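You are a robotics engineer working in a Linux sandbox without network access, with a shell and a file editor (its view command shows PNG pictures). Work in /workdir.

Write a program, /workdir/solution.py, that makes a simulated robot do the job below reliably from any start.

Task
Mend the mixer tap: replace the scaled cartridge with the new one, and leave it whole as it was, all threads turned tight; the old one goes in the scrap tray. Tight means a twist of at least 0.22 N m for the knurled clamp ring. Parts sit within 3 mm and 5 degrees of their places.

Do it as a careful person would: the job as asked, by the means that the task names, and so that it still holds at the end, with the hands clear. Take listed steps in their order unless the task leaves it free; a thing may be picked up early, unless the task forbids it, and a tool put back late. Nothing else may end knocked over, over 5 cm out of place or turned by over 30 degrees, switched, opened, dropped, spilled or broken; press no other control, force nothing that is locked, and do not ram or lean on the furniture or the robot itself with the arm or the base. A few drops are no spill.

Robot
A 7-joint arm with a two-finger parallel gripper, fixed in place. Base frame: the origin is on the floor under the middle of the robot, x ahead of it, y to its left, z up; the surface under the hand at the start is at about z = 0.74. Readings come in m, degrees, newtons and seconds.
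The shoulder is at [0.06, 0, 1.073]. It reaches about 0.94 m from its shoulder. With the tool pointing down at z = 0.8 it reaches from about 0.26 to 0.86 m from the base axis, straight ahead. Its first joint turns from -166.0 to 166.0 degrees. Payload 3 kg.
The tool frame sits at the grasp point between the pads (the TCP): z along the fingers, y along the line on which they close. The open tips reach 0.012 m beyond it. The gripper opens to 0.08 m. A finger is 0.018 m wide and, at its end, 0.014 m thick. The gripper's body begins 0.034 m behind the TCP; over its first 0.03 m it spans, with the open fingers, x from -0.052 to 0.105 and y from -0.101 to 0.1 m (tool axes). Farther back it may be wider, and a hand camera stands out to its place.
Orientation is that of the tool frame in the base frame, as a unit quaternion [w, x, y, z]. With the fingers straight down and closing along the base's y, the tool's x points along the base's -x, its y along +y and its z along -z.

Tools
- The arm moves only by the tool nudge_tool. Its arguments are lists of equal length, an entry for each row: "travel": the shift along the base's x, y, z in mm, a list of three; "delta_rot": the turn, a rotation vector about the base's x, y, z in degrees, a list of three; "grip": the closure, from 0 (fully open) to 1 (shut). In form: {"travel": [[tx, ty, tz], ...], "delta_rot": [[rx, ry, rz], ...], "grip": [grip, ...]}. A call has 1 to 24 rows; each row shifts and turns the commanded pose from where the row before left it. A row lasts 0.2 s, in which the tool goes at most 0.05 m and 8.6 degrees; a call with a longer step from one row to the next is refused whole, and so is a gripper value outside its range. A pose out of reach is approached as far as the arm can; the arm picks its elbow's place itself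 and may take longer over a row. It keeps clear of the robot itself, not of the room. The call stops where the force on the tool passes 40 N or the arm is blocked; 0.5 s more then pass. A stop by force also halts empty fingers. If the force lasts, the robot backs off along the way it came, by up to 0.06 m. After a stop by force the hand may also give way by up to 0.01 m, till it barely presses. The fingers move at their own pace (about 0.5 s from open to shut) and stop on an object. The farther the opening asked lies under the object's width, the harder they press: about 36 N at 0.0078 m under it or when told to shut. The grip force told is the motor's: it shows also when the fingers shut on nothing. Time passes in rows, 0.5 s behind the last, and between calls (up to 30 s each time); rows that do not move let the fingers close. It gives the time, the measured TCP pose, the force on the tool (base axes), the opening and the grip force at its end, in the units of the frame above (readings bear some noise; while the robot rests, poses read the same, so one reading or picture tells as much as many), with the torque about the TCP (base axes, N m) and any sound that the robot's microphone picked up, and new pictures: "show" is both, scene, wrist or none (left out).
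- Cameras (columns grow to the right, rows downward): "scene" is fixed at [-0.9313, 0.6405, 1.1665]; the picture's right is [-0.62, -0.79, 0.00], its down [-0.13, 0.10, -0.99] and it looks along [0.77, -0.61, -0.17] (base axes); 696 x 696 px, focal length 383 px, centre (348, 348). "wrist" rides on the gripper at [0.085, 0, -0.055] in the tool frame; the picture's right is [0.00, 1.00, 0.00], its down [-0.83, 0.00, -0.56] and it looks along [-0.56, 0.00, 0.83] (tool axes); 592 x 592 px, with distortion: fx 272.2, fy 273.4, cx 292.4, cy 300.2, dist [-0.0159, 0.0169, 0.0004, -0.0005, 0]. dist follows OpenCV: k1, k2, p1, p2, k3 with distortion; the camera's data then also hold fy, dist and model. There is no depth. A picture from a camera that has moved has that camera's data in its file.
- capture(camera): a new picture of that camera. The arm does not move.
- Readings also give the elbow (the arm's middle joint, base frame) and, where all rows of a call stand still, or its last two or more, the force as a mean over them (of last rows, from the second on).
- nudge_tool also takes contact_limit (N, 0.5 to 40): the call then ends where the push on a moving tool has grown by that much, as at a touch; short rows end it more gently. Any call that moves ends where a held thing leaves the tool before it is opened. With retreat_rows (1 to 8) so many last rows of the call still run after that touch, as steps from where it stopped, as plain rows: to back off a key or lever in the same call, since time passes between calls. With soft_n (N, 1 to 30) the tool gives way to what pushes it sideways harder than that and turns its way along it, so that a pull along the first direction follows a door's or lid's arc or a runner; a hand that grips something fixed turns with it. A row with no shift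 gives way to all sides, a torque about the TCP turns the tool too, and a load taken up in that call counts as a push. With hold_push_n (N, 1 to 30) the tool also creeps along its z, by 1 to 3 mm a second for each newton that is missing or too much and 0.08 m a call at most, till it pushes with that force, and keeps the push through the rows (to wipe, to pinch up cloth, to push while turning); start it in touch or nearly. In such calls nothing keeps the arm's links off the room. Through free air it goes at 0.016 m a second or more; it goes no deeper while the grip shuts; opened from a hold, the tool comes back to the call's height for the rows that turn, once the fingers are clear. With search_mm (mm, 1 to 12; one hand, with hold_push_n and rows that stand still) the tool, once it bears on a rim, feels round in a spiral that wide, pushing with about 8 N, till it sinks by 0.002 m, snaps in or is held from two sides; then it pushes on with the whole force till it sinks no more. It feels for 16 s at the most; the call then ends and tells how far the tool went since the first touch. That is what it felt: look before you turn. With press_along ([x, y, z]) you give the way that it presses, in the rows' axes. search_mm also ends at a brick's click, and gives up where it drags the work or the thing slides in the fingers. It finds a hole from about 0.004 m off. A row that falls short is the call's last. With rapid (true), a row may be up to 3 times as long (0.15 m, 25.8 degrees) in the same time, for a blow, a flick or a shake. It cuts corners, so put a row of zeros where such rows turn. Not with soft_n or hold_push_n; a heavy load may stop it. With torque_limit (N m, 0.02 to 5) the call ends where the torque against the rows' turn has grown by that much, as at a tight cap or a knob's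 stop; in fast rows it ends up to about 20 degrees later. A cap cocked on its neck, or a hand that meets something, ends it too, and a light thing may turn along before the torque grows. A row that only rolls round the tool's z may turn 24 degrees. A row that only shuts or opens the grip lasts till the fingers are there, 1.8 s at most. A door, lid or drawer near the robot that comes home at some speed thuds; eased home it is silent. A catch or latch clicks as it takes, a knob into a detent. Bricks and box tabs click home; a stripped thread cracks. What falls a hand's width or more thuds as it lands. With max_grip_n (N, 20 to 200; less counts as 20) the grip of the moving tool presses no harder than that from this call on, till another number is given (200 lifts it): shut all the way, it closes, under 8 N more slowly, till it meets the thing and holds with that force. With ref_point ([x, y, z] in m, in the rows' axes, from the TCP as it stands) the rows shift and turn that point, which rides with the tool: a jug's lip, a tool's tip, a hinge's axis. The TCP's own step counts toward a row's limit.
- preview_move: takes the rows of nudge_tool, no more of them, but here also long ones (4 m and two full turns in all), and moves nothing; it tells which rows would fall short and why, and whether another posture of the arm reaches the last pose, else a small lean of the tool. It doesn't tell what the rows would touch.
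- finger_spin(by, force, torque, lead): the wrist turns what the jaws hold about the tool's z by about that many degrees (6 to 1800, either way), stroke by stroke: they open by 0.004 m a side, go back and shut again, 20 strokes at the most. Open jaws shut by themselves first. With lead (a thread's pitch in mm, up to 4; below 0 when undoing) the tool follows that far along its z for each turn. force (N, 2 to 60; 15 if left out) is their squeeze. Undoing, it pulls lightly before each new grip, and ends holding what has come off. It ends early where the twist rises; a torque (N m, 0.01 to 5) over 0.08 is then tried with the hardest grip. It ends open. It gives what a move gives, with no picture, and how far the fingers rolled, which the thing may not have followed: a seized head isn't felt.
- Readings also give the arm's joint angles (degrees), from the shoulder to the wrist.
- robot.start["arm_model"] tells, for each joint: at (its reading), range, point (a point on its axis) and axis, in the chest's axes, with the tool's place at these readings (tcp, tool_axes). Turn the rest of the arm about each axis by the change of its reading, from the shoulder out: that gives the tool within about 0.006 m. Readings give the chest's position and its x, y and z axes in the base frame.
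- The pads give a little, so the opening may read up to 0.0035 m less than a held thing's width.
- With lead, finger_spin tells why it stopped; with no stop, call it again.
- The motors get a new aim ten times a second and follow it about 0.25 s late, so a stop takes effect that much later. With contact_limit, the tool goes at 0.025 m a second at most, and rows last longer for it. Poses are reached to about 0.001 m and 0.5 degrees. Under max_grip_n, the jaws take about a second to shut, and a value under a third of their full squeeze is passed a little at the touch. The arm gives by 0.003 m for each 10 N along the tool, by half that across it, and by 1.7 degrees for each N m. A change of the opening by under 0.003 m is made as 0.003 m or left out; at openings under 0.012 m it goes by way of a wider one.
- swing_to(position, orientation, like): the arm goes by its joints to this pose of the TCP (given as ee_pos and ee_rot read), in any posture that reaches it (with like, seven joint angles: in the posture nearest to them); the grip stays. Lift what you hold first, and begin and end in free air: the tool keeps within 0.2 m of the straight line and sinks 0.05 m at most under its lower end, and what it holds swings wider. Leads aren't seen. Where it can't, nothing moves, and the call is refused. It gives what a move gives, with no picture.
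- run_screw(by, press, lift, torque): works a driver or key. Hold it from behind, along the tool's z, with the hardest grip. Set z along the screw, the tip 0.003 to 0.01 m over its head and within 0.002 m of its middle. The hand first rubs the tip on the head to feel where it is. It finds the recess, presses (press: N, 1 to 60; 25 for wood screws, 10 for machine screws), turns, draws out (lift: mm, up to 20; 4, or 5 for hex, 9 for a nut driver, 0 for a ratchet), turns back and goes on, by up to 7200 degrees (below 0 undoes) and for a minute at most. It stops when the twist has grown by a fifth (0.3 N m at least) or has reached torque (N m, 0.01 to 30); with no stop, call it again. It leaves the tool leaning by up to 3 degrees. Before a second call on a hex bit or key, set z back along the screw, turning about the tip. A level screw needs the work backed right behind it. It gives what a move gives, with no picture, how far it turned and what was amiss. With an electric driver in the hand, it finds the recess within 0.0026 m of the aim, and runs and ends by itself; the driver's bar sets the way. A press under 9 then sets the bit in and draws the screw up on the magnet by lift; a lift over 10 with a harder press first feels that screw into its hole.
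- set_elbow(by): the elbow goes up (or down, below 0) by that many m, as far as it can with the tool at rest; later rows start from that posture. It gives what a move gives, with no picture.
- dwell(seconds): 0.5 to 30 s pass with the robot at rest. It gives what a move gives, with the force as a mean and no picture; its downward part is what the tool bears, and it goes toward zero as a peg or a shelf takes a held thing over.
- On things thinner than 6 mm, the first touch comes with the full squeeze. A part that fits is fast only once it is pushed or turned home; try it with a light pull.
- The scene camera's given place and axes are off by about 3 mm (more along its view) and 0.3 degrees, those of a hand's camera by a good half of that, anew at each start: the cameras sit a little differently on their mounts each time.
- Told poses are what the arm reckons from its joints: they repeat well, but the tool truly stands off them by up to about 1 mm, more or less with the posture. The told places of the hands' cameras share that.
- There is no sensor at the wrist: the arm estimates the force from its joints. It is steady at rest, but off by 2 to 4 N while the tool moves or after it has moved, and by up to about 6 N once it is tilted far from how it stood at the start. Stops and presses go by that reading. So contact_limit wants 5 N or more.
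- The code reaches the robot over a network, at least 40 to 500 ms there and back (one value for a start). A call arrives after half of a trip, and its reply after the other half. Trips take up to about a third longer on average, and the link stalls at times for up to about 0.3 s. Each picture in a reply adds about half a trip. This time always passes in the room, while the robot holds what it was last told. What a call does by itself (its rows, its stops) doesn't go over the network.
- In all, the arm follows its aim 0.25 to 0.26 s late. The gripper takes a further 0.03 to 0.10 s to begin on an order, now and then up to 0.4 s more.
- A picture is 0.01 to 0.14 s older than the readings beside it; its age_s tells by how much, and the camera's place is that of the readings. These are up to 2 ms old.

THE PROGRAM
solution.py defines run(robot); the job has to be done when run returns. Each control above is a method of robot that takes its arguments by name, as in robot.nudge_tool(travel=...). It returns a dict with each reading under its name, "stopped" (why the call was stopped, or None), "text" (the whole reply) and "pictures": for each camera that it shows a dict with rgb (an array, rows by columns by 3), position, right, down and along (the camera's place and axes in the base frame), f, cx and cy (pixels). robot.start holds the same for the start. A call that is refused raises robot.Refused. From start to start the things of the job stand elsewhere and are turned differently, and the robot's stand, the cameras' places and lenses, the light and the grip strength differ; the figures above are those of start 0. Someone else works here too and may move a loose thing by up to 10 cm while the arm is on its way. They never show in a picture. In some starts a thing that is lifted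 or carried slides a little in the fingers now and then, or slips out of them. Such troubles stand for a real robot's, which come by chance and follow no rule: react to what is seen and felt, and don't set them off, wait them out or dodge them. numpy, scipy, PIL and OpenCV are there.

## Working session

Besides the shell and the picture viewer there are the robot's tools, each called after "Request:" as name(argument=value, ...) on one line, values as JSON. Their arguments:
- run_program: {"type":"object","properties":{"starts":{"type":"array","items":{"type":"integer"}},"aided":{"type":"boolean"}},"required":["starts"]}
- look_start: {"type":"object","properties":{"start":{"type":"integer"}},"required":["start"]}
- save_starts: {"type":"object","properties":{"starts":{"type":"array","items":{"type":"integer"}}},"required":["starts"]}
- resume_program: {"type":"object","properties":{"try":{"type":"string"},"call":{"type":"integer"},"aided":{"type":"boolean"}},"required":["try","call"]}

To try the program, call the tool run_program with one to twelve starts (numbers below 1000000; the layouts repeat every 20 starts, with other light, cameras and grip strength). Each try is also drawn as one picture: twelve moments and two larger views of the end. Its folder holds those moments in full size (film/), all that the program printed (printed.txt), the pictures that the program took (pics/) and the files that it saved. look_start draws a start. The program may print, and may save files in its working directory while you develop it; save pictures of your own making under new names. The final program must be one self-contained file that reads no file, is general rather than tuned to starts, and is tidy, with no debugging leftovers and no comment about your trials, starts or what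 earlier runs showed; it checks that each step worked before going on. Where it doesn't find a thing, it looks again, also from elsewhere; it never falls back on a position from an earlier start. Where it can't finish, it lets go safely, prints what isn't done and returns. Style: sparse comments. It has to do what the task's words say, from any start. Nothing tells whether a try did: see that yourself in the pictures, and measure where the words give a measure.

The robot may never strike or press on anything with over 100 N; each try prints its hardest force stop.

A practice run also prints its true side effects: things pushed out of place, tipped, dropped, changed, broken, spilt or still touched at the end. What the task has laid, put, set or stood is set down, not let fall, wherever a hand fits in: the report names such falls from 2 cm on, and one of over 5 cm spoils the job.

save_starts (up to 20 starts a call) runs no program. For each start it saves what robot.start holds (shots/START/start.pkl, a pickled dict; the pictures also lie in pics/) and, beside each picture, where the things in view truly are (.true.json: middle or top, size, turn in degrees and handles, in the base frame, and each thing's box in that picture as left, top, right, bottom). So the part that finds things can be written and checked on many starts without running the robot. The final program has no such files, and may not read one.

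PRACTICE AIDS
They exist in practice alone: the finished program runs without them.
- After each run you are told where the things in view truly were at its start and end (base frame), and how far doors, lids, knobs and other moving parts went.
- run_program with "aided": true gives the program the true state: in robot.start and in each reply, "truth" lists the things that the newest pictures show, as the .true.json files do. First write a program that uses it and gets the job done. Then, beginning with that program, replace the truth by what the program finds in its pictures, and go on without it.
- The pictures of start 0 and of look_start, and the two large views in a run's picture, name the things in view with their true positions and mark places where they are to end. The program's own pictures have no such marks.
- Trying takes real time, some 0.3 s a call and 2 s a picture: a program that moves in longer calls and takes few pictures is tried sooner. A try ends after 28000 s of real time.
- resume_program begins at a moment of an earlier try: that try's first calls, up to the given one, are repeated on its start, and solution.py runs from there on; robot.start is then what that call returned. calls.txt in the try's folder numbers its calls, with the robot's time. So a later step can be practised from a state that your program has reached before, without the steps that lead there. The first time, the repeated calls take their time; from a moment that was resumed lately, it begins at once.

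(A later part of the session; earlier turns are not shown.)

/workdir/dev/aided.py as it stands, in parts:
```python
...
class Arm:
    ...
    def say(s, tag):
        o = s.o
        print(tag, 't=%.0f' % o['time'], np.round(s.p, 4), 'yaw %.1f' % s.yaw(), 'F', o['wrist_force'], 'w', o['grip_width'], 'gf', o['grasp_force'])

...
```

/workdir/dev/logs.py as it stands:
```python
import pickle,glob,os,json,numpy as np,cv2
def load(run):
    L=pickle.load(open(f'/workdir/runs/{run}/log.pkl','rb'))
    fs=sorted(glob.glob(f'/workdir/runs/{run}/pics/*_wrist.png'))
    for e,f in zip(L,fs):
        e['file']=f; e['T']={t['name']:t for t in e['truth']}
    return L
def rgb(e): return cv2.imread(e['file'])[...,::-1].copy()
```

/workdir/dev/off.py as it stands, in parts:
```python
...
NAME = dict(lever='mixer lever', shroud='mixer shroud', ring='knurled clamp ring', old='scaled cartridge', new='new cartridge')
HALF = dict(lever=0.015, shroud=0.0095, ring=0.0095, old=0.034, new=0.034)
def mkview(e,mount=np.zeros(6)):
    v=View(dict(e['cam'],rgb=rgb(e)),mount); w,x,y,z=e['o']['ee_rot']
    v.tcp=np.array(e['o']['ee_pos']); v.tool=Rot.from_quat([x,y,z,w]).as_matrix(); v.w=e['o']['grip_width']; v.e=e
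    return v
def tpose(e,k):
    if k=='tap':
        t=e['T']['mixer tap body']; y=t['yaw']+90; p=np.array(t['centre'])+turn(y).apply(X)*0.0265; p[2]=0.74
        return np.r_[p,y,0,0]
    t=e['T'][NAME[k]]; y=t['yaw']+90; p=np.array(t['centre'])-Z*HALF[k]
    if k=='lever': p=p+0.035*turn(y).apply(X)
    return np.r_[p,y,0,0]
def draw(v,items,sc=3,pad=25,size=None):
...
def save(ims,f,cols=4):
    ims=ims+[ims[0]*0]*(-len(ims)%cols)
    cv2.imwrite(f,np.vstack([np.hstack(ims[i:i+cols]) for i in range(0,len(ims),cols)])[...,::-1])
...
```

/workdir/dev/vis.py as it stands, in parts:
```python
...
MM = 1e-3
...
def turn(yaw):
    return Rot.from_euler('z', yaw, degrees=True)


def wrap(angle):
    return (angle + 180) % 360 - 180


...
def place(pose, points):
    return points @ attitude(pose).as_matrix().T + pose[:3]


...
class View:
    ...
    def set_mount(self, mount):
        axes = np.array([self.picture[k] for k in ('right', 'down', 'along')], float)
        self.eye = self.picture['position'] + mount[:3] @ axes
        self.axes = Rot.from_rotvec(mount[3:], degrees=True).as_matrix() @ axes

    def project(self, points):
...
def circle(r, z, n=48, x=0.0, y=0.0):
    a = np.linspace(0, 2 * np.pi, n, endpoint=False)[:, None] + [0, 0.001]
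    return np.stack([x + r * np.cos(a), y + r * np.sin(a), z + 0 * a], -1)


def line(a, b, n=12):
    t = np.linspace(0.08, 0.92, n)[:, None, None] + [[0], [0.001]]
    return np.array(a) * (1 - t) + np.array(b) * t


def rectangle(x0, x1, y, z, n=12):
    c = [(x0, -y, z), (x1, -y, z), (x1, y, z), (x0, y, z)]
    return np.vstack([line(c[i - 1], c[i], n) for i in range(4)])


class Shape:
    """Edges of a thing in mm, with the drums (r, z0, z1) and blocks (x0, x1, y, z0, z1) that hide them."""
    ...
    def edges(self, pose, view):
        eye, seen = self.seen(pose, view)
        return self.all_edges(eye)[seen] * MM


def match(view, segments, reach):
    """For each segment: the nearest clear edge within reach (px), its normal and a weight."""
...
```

View /tmp/a.png

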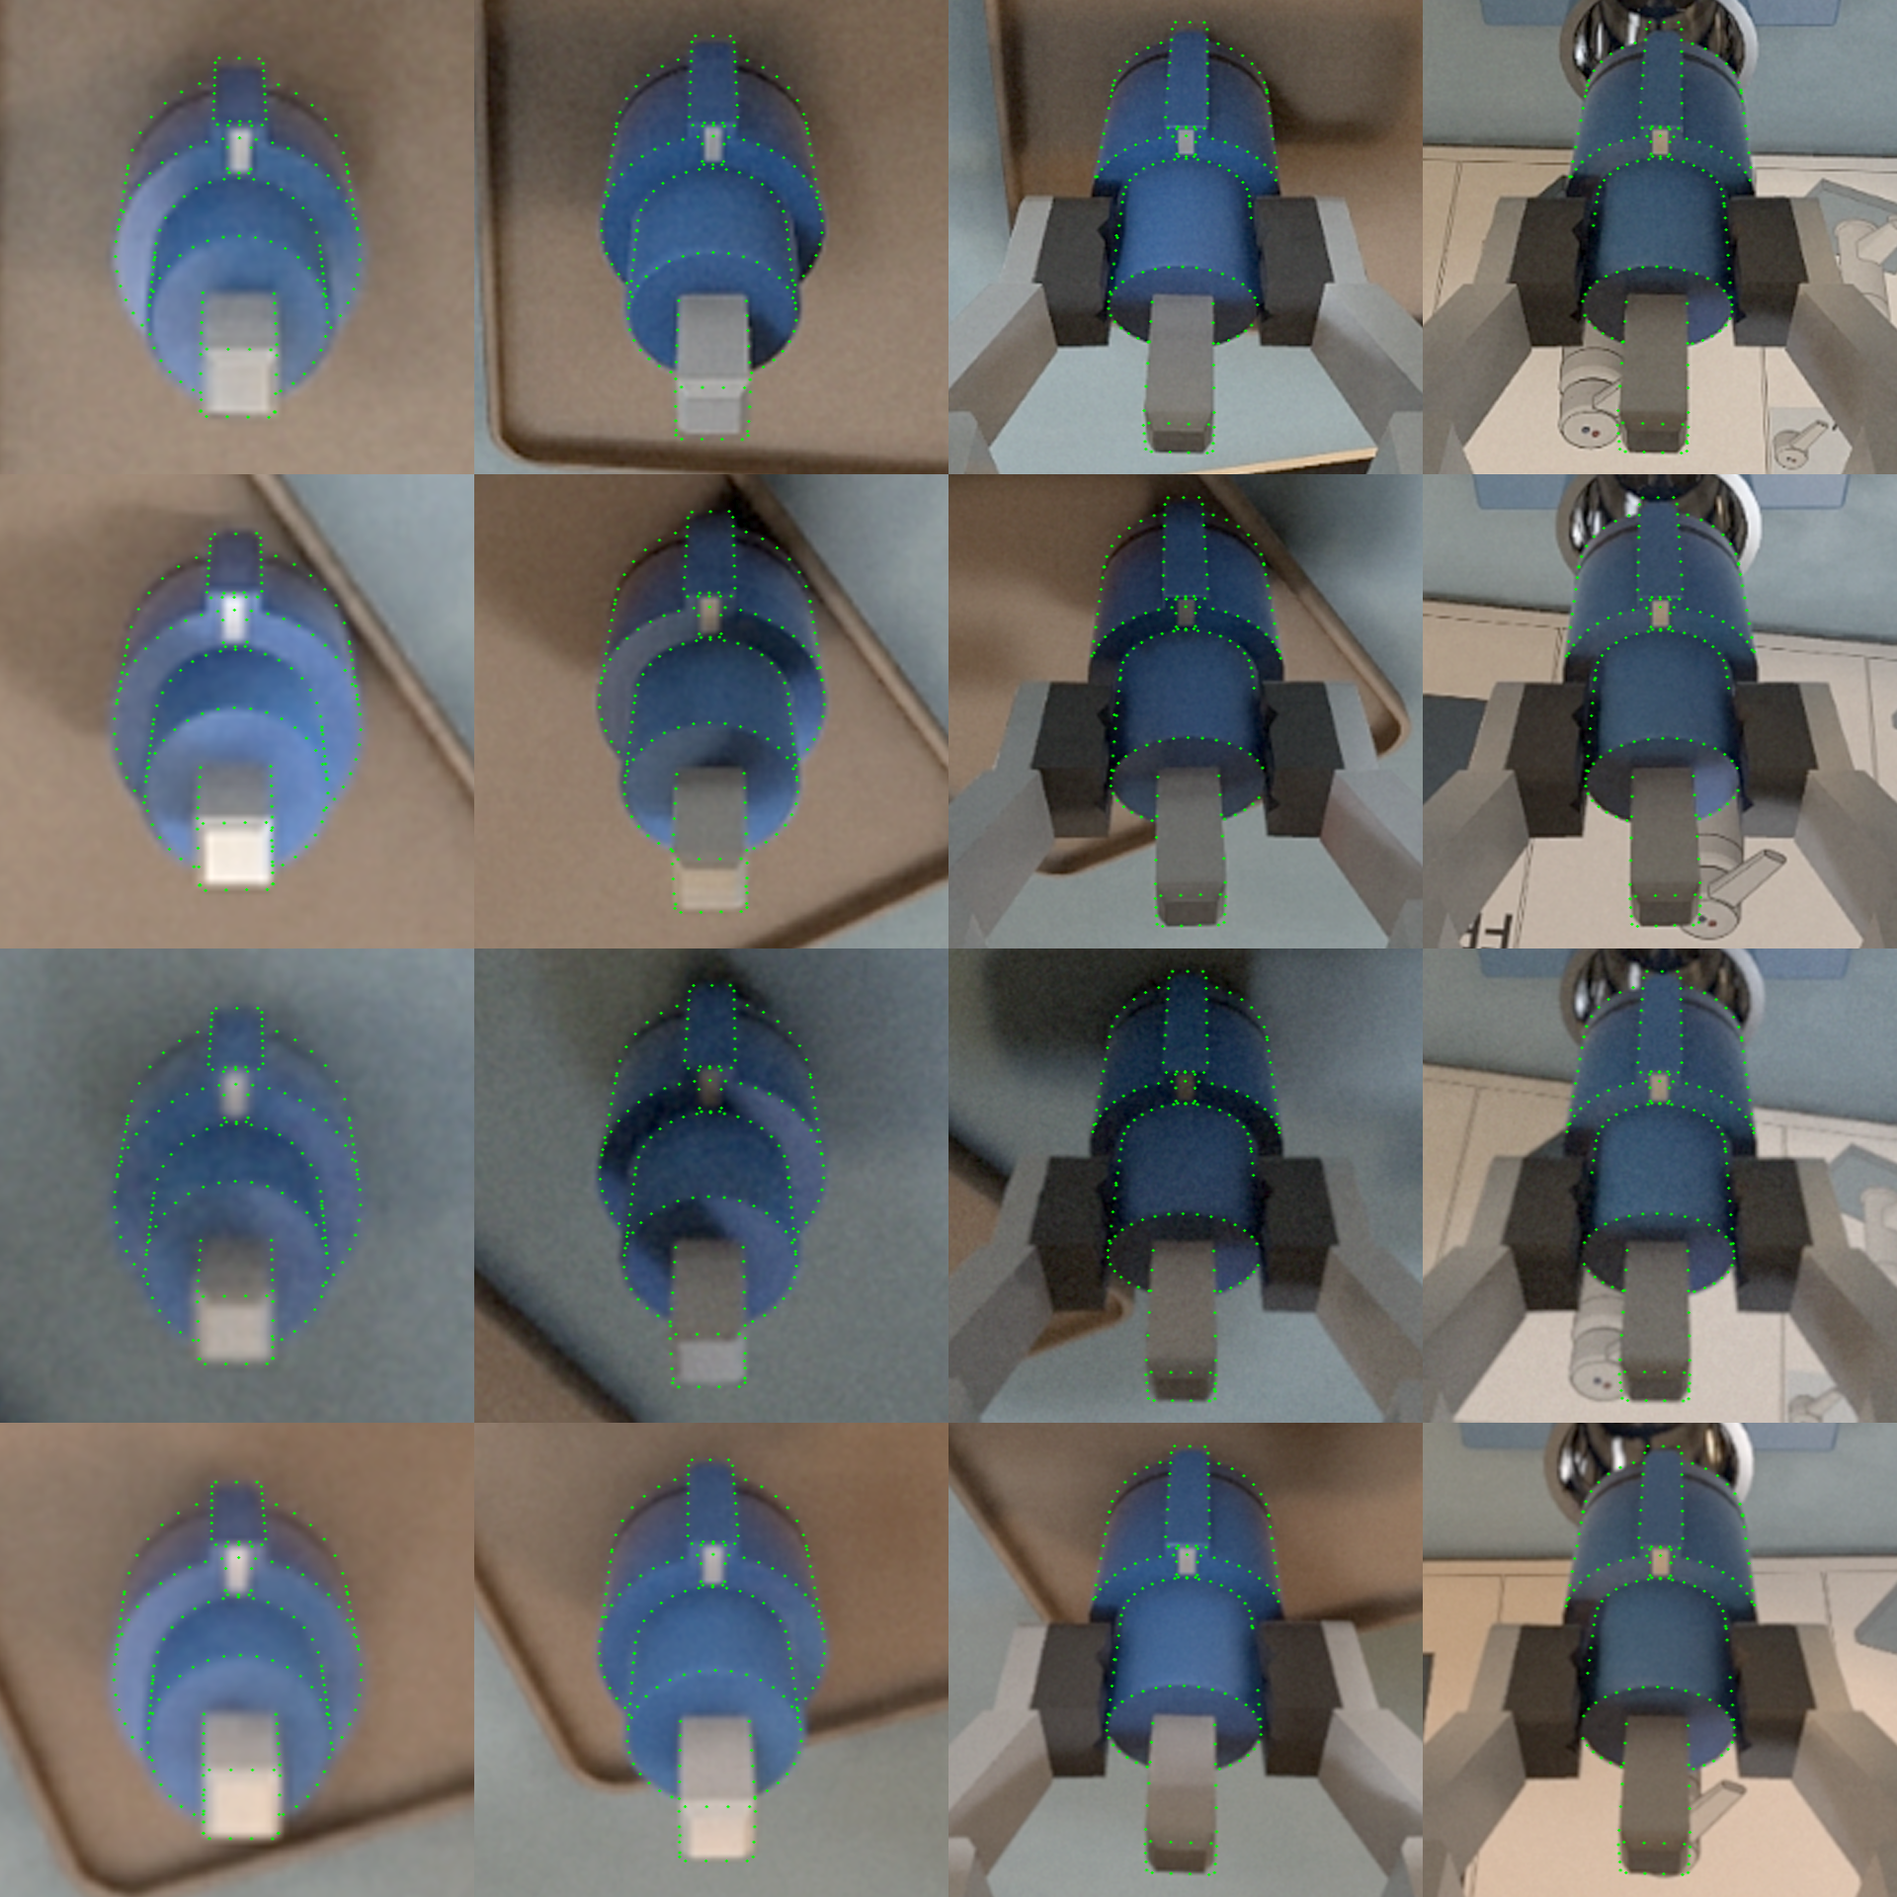

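```bash
cd /workdir/dev; cat >> vis.py <<'E'


def solve(residual, weight, u, scale):
    """One robust Gauss-Newton step; u is in units of its own slack."""
    d = residual(u)
    jac = np.array([(residual(u + 1e-3 * e) - d) / 1e-3 for e in np.eye(len(u))]).T
    du = np.zeros(len(u))
    for _ in range(8):
        w = weight / (1 + ((d + jac @ du) / scale) ** 2)
        du = -np.linalg.solve(jac.T @ (jac * w[:, None]) + np.eye(len(u)), jac.T @ (w * d) + u)
    return u + du


def fit(views, shape, pose, slack, reaches=(5, 3, 2, 2), mount_slack=None):
    """Draws the shape onto the pictures' edges. Gives the pose and the share of its edges that were met."""
    slack = np.array(slack, float) * [MM, MM, MM, 1, 1, 1]
    u = np.zeros(6 if mount_slack is None else 12)
    for reach in reaches:
        now = pose + u[:6] * slack
        seen = [shape.edges(now, view) for view in views]
        if sum(map(len, seen)) < 20:
            return pose, 0.0
        found = [match(view, place(now, s), reach) for view, s in zip(views, seen)]
        targets, normals, weight = map(np.concatenate, zip(*found))

        def residual(u):
            if mount_slack is not None:
                for view in views:
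                    view.set_mount(u[6:] * mount_slack)
            uv = [view.project(place(pose + u[:6] * slack, s[:, 0])) for view, s in zip(views, seen)]
            return ((np.concatenate(uv) - targets) * normals).sum(1)

        u = solve(residual, weight, u, max(0.5, reach / 4))
    return pose + u[:6] * slack, float(np.mean(weight * np.exp(-0.5 * residual(u) ** 2)))


def mirrored(a, b, n=12):
    flip = np.array([1, -1, 1])
    return np.vstack([line(a, b, n), line(a * flip, b * flip, n)])


PLATE_EDGE = rectangle(-60, 55, 74.7, 15, 24)
TAP_DRUMS, SPOUT = [(28, 15, 20), (24, 15, 108)], (-110, 0, 15, 35, 75)
LEVER = Shape([circle(19.9, 22.9), circle(2.65, 24.5, 12, y=4), circle(2.65, 24.5, 12, y=-4), circle(22, 0, 32),
               mirrored((-25, 10.4, 18), (-92, 8, 28.5)), line((-92, -8, 28.5), (-92, 8, 28.5), 5)],
              drums=[(21.8, 0, 6), (20, 0, 22.9)], blocks=[(-55, 0, 9, 12, 17.5), (-91, -55, 7, 20, 22.5)])
SHROUD = Shape([circle(22.55, 15.6), circle(9.65, 18.6, 36), circle(23.7, 0)], drums=[(23.5, 0, 5), (22.5, 0, 15.6)])
RING = Shape([circle(20.3, 19), circle(12.45, 19, 36), circle(20.2, 0)], drums=[(20.2, 0, 19)])
CARTRIDGE = Shape([circle(17.2, 29.5), circle(11.8, 50, 36), circle(11.8, 29.5, 24), circle(17.2, 2, 36),
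                   rectangle(-4.3, 4.3, 4.3, 67.5, 4), rectangle(-19, -13, 1.55, 29.7, 5),
                   mirrored((-4.5, 4.5, 50), (-4.5, 4.5, 66), 6), mirrored((4.5, 4.5, 50), (4.5, 4.5, 66), 6),
                   mirrored((-19, 3.6, 3), (-19, 3.6, 29.5), 8)],
                  outlined=[(17.2, 2, 29.5), (11.8, 29.5, 50)], blocks=[(-4.5, 4.5, 4.5, 50, 67), (-19, 0, 3.6, 2, 29.5)])
PLATE = Shape([PLATE_EDGE], drums=[*TAP_DRUMS, (24, 108, 165)], blocks=[SPOUT, (-95, 0, 12, 140, 160)])
E
cat > d4.py <<'E'
from off import *
import pickle,time
MOUNT=pickle.load(open('mount.pkl','rb'))
SH=dict(lever=LEVER,shroud=SHROUD,ring=RING,new=CARTRIDGE,old=CARTRIDGE)
GRIP = dict(lever=0.015, shroud=0.0135, ring=0.021, old=0.051, new=0.051)
ims=[]
kinds=sys.argv[1].split(',')
for run in MOUNT:
    L=load(run); m=MOUNT[run]; c0=tpose(L[1],'shroud'); c0[2]=0.74; print(run)
    for e in L:
        t=e['tag'].split()
        if t[0] not in 'seated lifted low picked up over align aligned stuck home'.split() or t[1] not in kinds or e['o']['grip_width']<0.015: continue
        k=t[1]; v=mkview(e,m); yaw=math.degrees(math.atan2(-v.tool[0,1],v.tool[1,1]))
        p0=np.r_[v.tcp+v.tool[:,2]*GRIP[k],yaw,0,0]; t0=time.time()
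        p,s=fit([v],SH[k],p0,[3,3,3,5 if k in('lever','new','old') else 0,3,3],(8,5,3,2,2))
        R=turn(-yaw); tr=tpose(e,k)
        out='%-16s sup %.2f inhand %s yaw %5.1f lean %s | truth tilt %s err %s %5.1f'%(e['tag'],s,R.apply(p[:3]-p0[:3])*1000,p[3]-yaw,R.apply([p[4],p[5],0])[:2],e['T'][NAME[k]]['tilt'],R.apply(place(p,Z*HALF[k])-tr[:3]-Z*HALF[k])*1000,wrap(p[3]-tr[3]) if k in('lever','new','old') else 0)
        if t[0] in 'seated lifted over align aligned stuck home'.split():
            c,sc=fit([v],PLATE,c0,[2,2,0,2,0,0]); out+=' plate %.2f %s %.1f foot-axis %s'%(sc,R.apply(c[:3]-c0[:3])[:2]*1000,c[3]-c0[3],R.apply(p[:3]-c[:3])*1000)
        print(out)
        if t[0] in('lifted','aligned','stuck','home'): ims.append(draw(v,[(SH[k],p)],pad=10))
save(ims[:16],'/tmp/a.png')
E
time python3 d4.py shroud
```

```text
017_start3
seated shroud    sup 0.63 inhand [-0.87 -0.39  1.54] yaw   0.0 lean [-0.2  -0.08] | truth tilt 0 err [ 0.08 -0.06 -0.26]   0.0 plate 0.91 [-0.31 -0.08] -0.1 foot-axis [  0.41  -0.02 108.24]
lifted shroud    sup 0.74 inhand [-1.53 -0.77  2.14] yaw   0.0 lean [-0.06 -0.22] | truth tilt 0 err [-0.81 -0.37 -0.06]   0.0 plate 0.89 [-0.28 -0.27] -0.1 foot-axis [ -0.49  -0.11 150.44]
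low shroud       sup 0.69 inhand [-1.43 -0.19  1.65] yaw   0.0 lean [ 0.09 -0.04] | truth tilt 0 err [-0.23  0.31  0.45]   0.0
017_start5
seated shroud    sup 0.60 inhand [-0.59  0.21  1.29] yaw   0.0 lean [0.3  0.52] | truth tilt 0 err [0.47 0.09 0.59]   0.0 plate 0.90 [0.27 0.57] -0.0 foot-axis [  0.11   0.99 108.1 ]
lifted shroud    sup 0.69 inhand [-0.47  0.2   1.14] yaw   0.0 lean [ 0.08 -0.13] | truth tilt 0 err [ 0.49 -0.02  0.04]   0.0 plate 0.88 [0.38 0.44] -0.1 foot-axis [  0.12   0.96 149.54]
low shroud       sup 0.71 inhand [-1.2   0.19  1.61] yaw   0.0 lean [0.13 0.39] | truth tilt 0 err [0.09 0.4  0.51]   0.0
picked shroud    sup 0.76 inhand [0.1  0.09 2.13] yaw   0.0 lean [-0.21  0.79] | truth tilt 0 err [-0.04  0.1   0.23]   0.0
up shroud        sup 0.73 inhand [ 0.2  -0.27  2.2 ] yaw   0.0 lean [-0.23  0.23] | truth tilt 0 err [-0.12 -0.45  1.  ]   0.0
over shroud      sup 0.71 inhand [0.44 0.71 1.7 ] yaw   0.0 lean [ 0.33 -0.05] | truth tilt 0 err [ 0.14  0.19 -0.3 ]   0.0 plate 0.89 [0.88 1.22] -0.2 foot-axis [ -0.03  -0.26 151.2 ]
align shroud     sup 0.72 inhand [0.44 1.14 1.43] yaw   0.0 lean [0.21 0.05] | truth tilt 0 err [ 0.87 -0.06  0.43]   0.0 plate 0.90 [0.82 0.72] -0.2 foot-axis [  0.03   0.67 150.93]
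align shroud     sup 0.58 inhand [-0.31  0.1   0.34] yaw   0.0 lean [-0.75  4.53] | truth tilt 0 err [ 0.24  0.41 -1.19]   0.0 plate 0.91 [0.4  0.76] -0.3 foot-axis [ -0.91  -0.48 125.34]
aligned shroud   sup 0.59 inhand [ 0.08 -0.19  0.32] yaw   0.0 lean [0.01 4.81] | truth tilt 0 err [ 0.32 -0.08 -0.91]   0.0 plate 0.92 [1.03 0.55] -0.2 foot-axis [ -2.23   0.07 125.62]
stuck shroud     sup 0.58 inhand [ 0.48 -0.16  0.01] yaw   0.0 lean [-0.59  4.16] | truth tilt 0 err [ 0.89 -0.02 -2.41]   0.0 plate 0.91 [0.73 0.73] -0.2 foot-axis [ -1.25  -0.15 118.11]
home shroud      sup 0.55 inhand [1.92 0.45 0.54] yaw   0.0 lean [0.18 0.34] | truth tilt 0 err [ 0.98  0.27 -0.46]   0.0 plate 0.92 [0.82 0.95] -0.1 foot-axis [  0.81   0.07 108.04]
017_start9
seated shroud    sup 0.33 inhand [-0.6  -0.28  1.57] yaw   0.0 lean [-0.06  4.06] | truth tilt 0 err [ 0.15 -0.88 -2.25]   0.0 plate 0.84 [-0.48 -0.84] -0.1 foot-axis [ -0.05  -0.05 106.28]
lifted shroud    sup 0.48 inhand [-0.41  1.06  2.32] yaw   0.0 lean [2.75 3.46] | truth tilt 0 err [ 0.66  0.56 -1.01]   0.0 plate 0.86 [-0.39 -0.64] 0.1 foot-axis [ -0.23   0.95 148.52]
low shroud       sup 0.53 inhand [-1.35  0.08  2.49] yaw   0.0 lean [1.24 4.11] | truth tilt 0 err [ 0.21 -0.11 -0.83]   0.0
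picked shroud    sup 0.73 inhand [-0.13 -0.05  0.96] yaw   0.0 lean [0.07 0.04] | truth tilt 0 err [ 0.75  0.05 -0.34]   0.0
up shroud        sup 0.70 inhand [-0.32 -0.49  1.51] yaw   0.0 lean [-0.31 -0.21] | truth tilt 0 err [-0.41 -0.2   0.01]   0.0
over shroud      sup 0.67 inhand [-1.07  0.63  1.15] yaw   0.0 lean [-0.19 -0.21] | truth tilt 0 err [-0.25 -0.07  0.65]   0.0 plate 0.83 [ 0.81 -1.97] -3.1 foot-axis [ -0.33   1.15 151.15]
align shroud     sup 0.68 inhand [-1.25  0.64  1.23] yaw   0.0 lean [-0.29 -0.23] | truth tilt 0 err [ 0.28 -0.76  0.73]   0.0 plate 0.89 [ 0.77 -1.93] -3.2 foot-axis [ -0.46   1.12 151.23]
align shroud     sup 0.67 inhand [-0.05  0.1   1.05] yaw   0.0 lean [-0.2  -0.08] | truth tilt 0 err [ 0.45 -0.52 -0.45]   0.0 plate 0.78 [ 2.32 -1.92] -2.8 foot-axis [ -2.6   -0.75 126.05]
aligned shroud   sup 0.69 inhand [-0.3  -0.    0.97] yaw   0.0 lean [-0.15 -0.06] | truth tilt 0 err [ 0.2  -0.49 -0.33]   0.0 plate 0.79 [ 2.46 -1.96] -2.9 foot-axis [ -2.99  -0.67 126.17]
stuck shroud     sup 0.69 inhand [-0.56 -0.1   1.  ] yaw   0.0 lean [ 0.61 -0.66] | truth tilt 1 err [ 0.35 -0.59  0.1 ]   0.0 plate 0.75 [ 2.51 -2.1 ] -2.9 foot-axis [ -2.1   -1.21 119.6 ]
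home shroud      sup 0.76 inhand [-0.94 -0.15  2.93] yaw   0.0 lean [ 0.31 -2.98] | truth tilt 3 err [-0.56  0.03  0.12]   0.0 plate 0.85 [ 0.68 -1.77] -3.1 foot-axis [ -0.08  -0.28 110.63]
017_start12
seated shroud    sup 0.58 inhand [-0.56  0.15  0.81] yaw   0.0 lean [ 0.14 -1.08] | truth tilt 0 err [ 0.32  0.63 -0.59]   0.0 plate 0.88 [-1.06  0.68] 0.0 foot-axis [  1.55  -0.03 107.91]
lifted shroud    sup 0.67 inhand [-2.52  0.19  1.75] yaw   0.0 lean [ 0.25 -0.01] | truth tilt 0 err [-1.32  0.65  0.15]   0.0 plate 0.83 [0.45 0.77] 0.2 foot-axis [ -1.76  -0.08 150.65]
low shroud       sup 0.72 inhand [-2.6   0.53  1.83] yaw   0.0 lean [0.16 0.09] | truth tilt 0 err [-1.25  0.59  0.13]   0.0
picked shroud    sup 0.74 inhand [-1.26  0.26  2.13] yaw   0.0 lean [-0.06  0.75] | truth tilt 0 err [-0.96  0.71  0.33]   0.0
up shroud        sup 0.69 inhand [-0.72  0.05  2.11] yaw   0.0 lean [-0.15 -0.13] | truth tilt 0 err [-1.44  0.38  0.91]   0.0
over shroud      sup 0.73 inhand [-1.36  0.09  2.03] yaw   0.0 lean [ 0.26 -0.18] | truth tilt 0 err [-1.42 -0.01  0.93]   0.0 plate 0.81 [0.51 0.73] 0.1 foot-axis [ -1.2    0.01 151.43]
align shroud     sup 0.74 inhand [-1.29  0.06  1.88] yaw   0.0 lean [ 0.2  -0.24] | truth tilt 0 err [-1.36 -0.03  0.78]   0.0 plate 0.81 [0.45 0.71] 0.1 foot-axis [ -1.07   0.   151.28]
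align shroud     sup 0.67 inhand [-0.42  0.24  1.43] yaw   0.0 lean [ 0.29 -0.26] | truth tilt 0 err [-0.71  0.49 -0.07]   0.0 plate 0.83 [0.51 0.54] 0.2 foot-axis [ -1.17  -0.   126.43]
aligned shroud   sup 0.66 inhand [-0.02  0.2   1.49] yaw   0.0 lean [ 0.28 -0.2 ] | truth tilt 0 err [-0.23  0.1   0.09]   0.0 plate 0.83 [0.53 0.72] 0.1 foot-axis [ -2.14   0.84 125.59]
stuck shroud     sup 0.70 inhand [-0.77  0.39  0.73] yaw   0.0 lean [ 0.41 -0.32] | truth tilt 0 err [-0.55  0.54  0.33]   0.0 plate 0.89 [-0.71  0.66] 0.0 foot-axis [ -0.49   0.65 116.83]
home shroud      sup 0.60 inhand [0.06 0.28 1.46] yaw   0.0 lean [ 0.58 -0.58] | truth tilt 0 err [ 0.19  0.64 -0.64]   0.0 plate 0.90 [-1.04  0.64] -0.1 foot-axis [  1.33   0.09 107.86]
real	0m2.269s
user	0m2.236s
sys	0m0.195s
```

View /tmp/a.png

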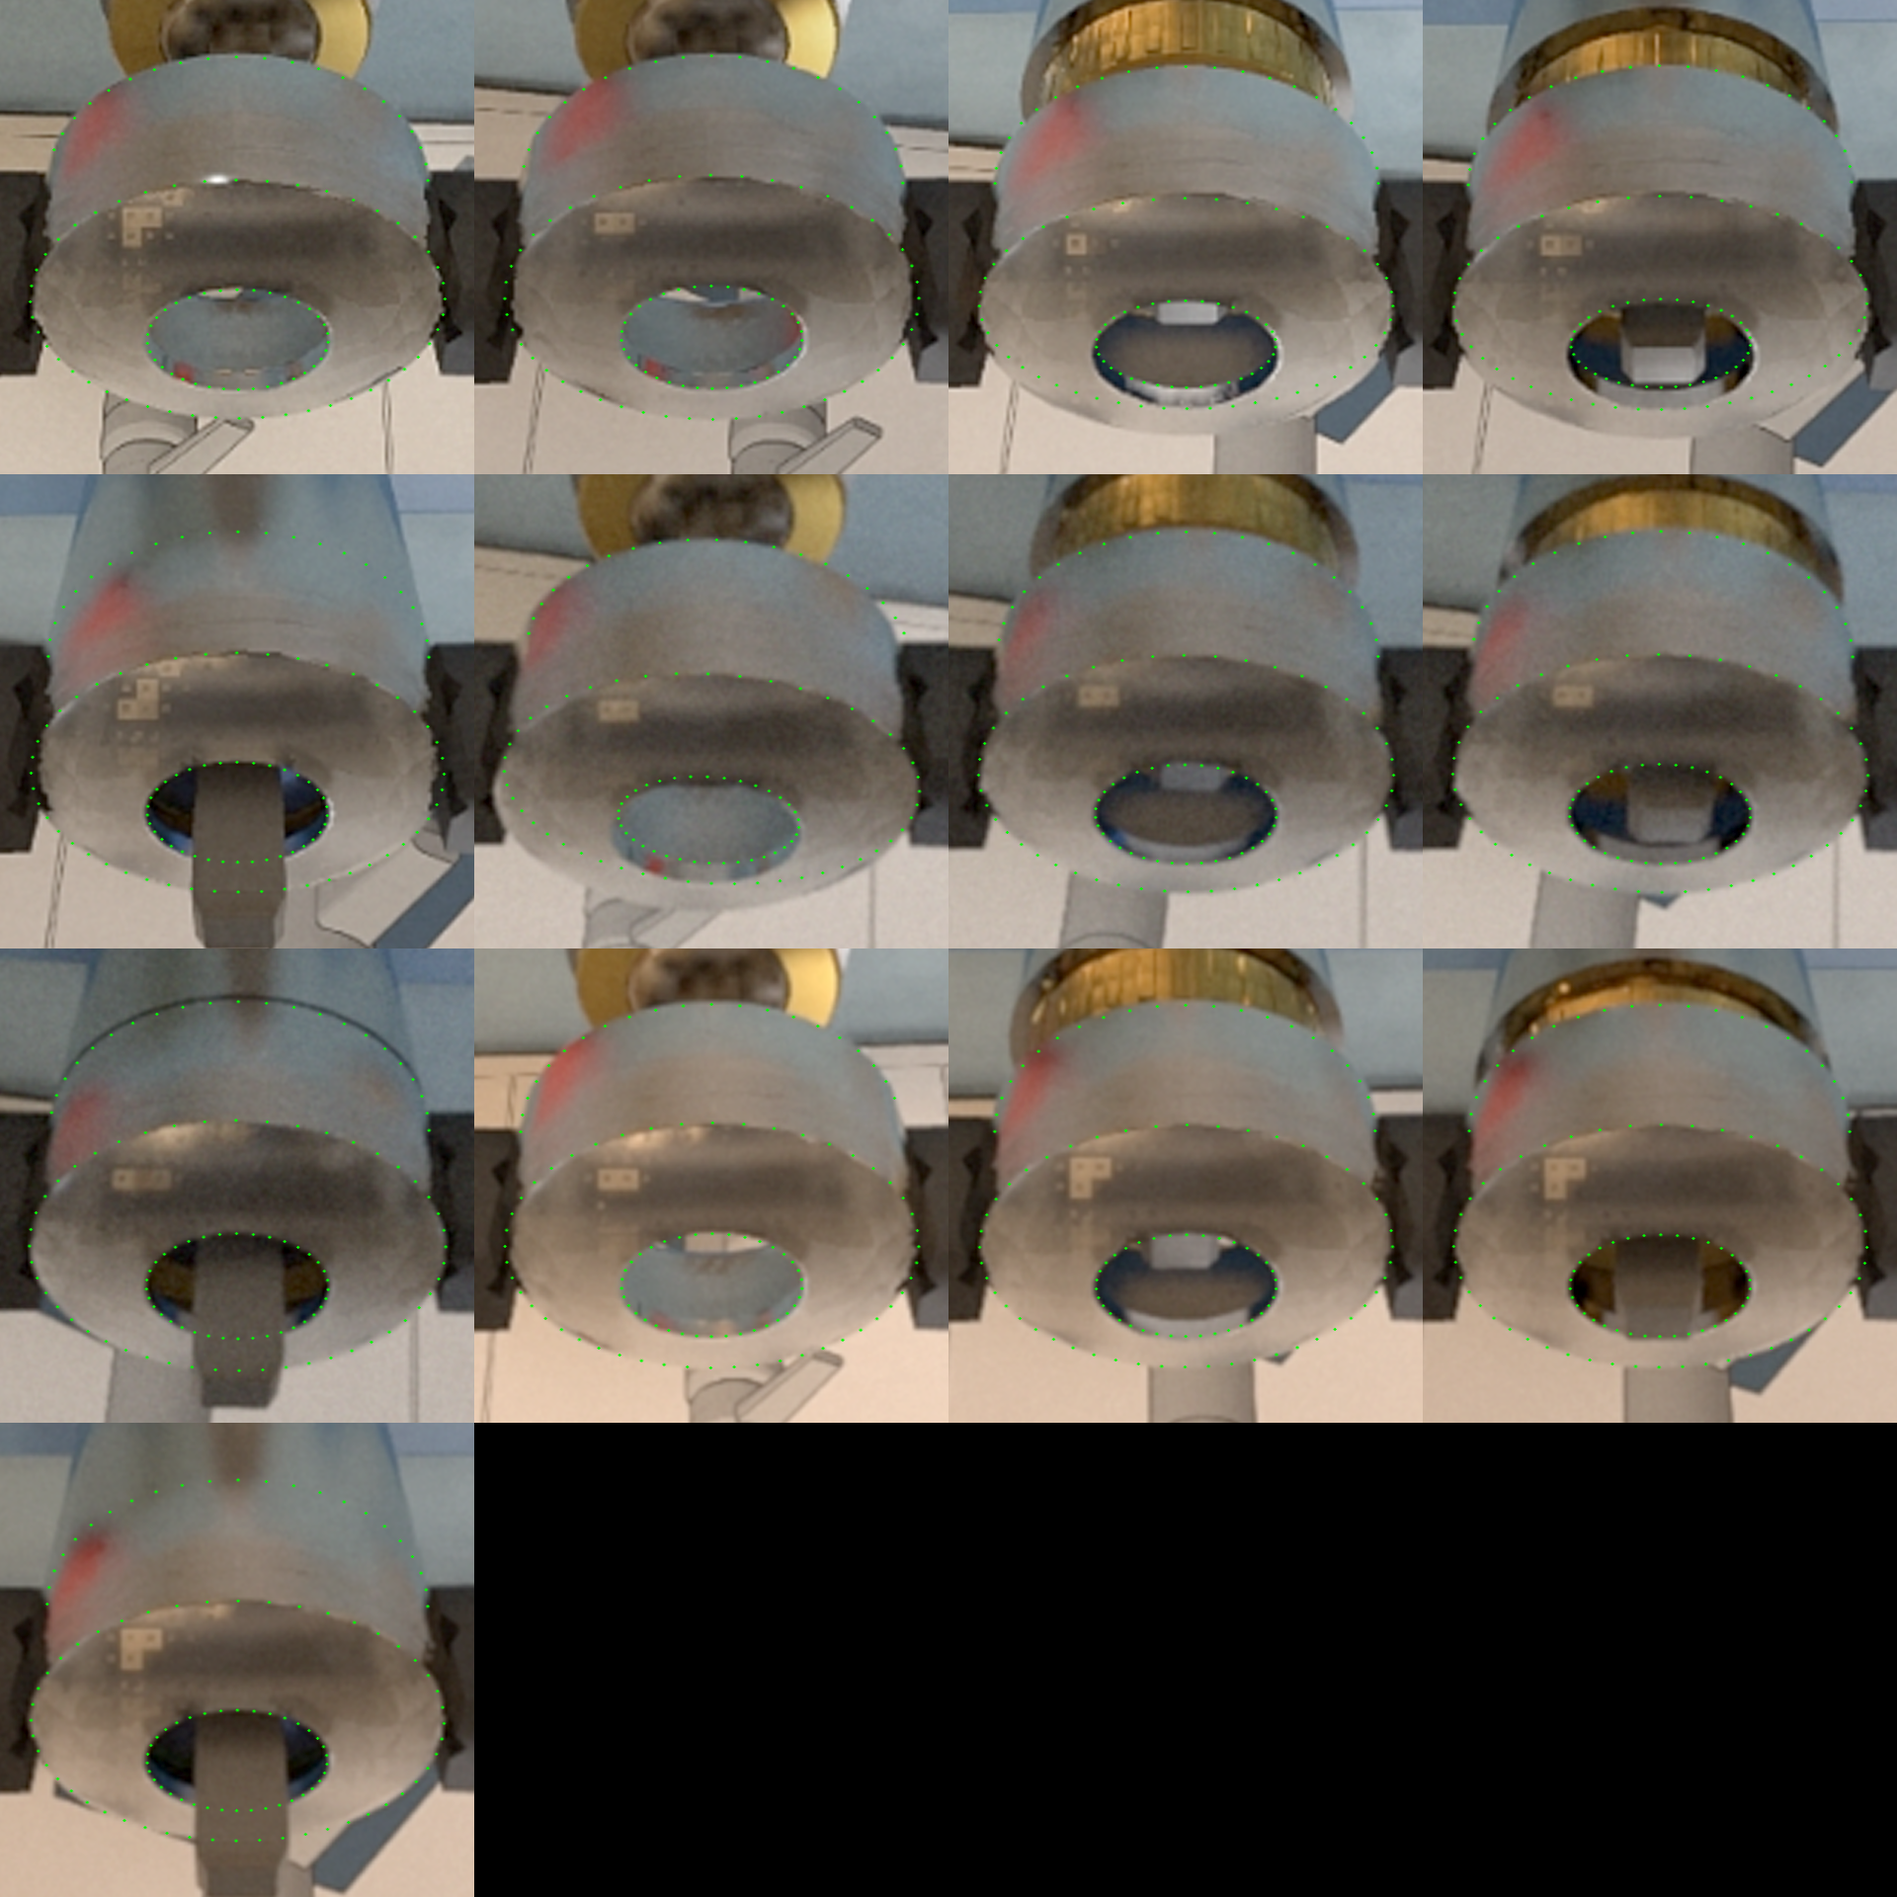

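```bash
cd /workdir/dev; python3 - <<'E'
from off import *
import pickle
MOUNT=pickle.load(open('mount.pkl','rb'))
ims=[]
for run in ('017_start12','017_start9'):
    L=load(run); m=MOUNT[run]; c0=tpose(L[1],'shroud'); c0[2]=0.74
    for tag in ('seated shroud','lifted shroud','aligned shroud','home shroud'):
        e=[e for e in L if e['tag']==tag][0]; v=mkview(e,m)
        c,sc=fit([v],PLATE,c0,[2,2,0,2,0,0]); print(tag,e['o']['wrist_force'],e['o']['torque'],v.tool[:,2]*57.3,e['T']['mixer tap body'])
        U=v.project(place(c,PLATE.edges(c,v))[:,0]); k=3.; cc=np.array([385,215])
        M=np.array([[k,0,240-k*cc[0]],[0,k,240-k*cc[1]]]); im=cv2.warpAffine(v.picture['rgb'],M,(480,480),flags=cv2.INTER_CUBIC); im=(255*(im/255.)**0.7).astype('u1')
        for u in U: cv2.circle(im,tuple(np.round((M@np.r_[u,1])*16).astype(int).tolist()),14,(0,255,0),-1,cv2.LINE_AA,4)
        ims.append(im)
save(ims,'/tmp/a.png')
E
```

```text
seated shroud [1.0, -0.7, 1.0] [-0.17, 0.23, 0.06] [  0.    0.  -57.3] {'name': 'mixer tap body', 'centre': [0.704, 0.23, 0.794], 'size': [0.15, 0.163, 0.108], 'yaw': -45.0, 'tilt': 0, 'foot_top_z': [0.74, 0.848]}
lifted shroud [0.5, -0.2, 0.6] [-0.25, 0.11, -0.23] [  0.    0.  -57.3] {'name': 'mixer tap body', 'centre': [0.704, 0.23, 0.794], 'size': [0.15, 0.163, 0.108], 'yaw': -45.0, 'tilt': 0, 'foot_top_z': [0.74, 0.848]}
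aligned shroud [1.1, -0.3, -0.1] [0.01, 0.12, 0.01] [  0.06   0.15 -57.3 ] {'name': 'mixer tap body', 'centre': [0.704, 0.23, 0.794], 'size': [0.15, 0.163, 0.108], 'yaw': -45.0, 'tilt': 0, 'foot_top_z': [0.74, 0.848]}
home shroud [2.1, 1.0, 2.0] [0.03, -0.03, -0.26] [  0.59   0.37 -57.3 ] {'name': 'mixer tap body', 'centre': [0.704, 0.23, 0.794], 'size': [0.15, 0.163, 0.108], 'yaw': -45.0, 'tilt': 0, 'foot_top_z': [0.74, 0.848]}
seated shroud [-0.1, -0.7, -0.3] [0.15, -0.01, 0.06] [ -0.04   0.11 -57.3 ] {'name': 'mixer tap body', 'centre': [0.739, 0.195, 0.794], 'size': [0.15, 0.163, 0.108], 'yaw': -45.0, 'tilt': 0, 'foot_top_z': [0.74, 0.848]}
lifted shroud [0.2, 1.1, -1.6] [-0.07, 0.03, -0.07] [ -0.04   0.11 -57.3 ] {'name': 'mixer tap body', 'centre': [0.739, 0.195, 0.794], 'size': [0.15, 0.163, 0.108], 'yaw': -45.0, 'tilt': 0, 'foot_top_z': [0.74, 0.848]}
aligned shroud [-1.2, 0.2, -1.8] [-0.16, -0.2, 0.11] [  0.11   0.04 -57.3 ] {'name': 'mixer tap body', 'centre': [0.74, 0.196, 0.794], 'size': [0.15, 0.163, 0.108], 'yaw': -48.0, 'tilt': 0, 'foot_top_z': [0.74, 0.848]}
home shroud [-0.3, 0.9, 1.9] [-0.14, -0.14, 0.08] [  0.15   0.81 -57.29] {'name': 'mixer tap body', 'centre': [0.74, 0.196, 0.794], 'size': [0.15, 0.163, 0.108], 'yaw': -48.0, 'tilt': 0, 'foot_top_z': [0.74, 0.848]}
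```

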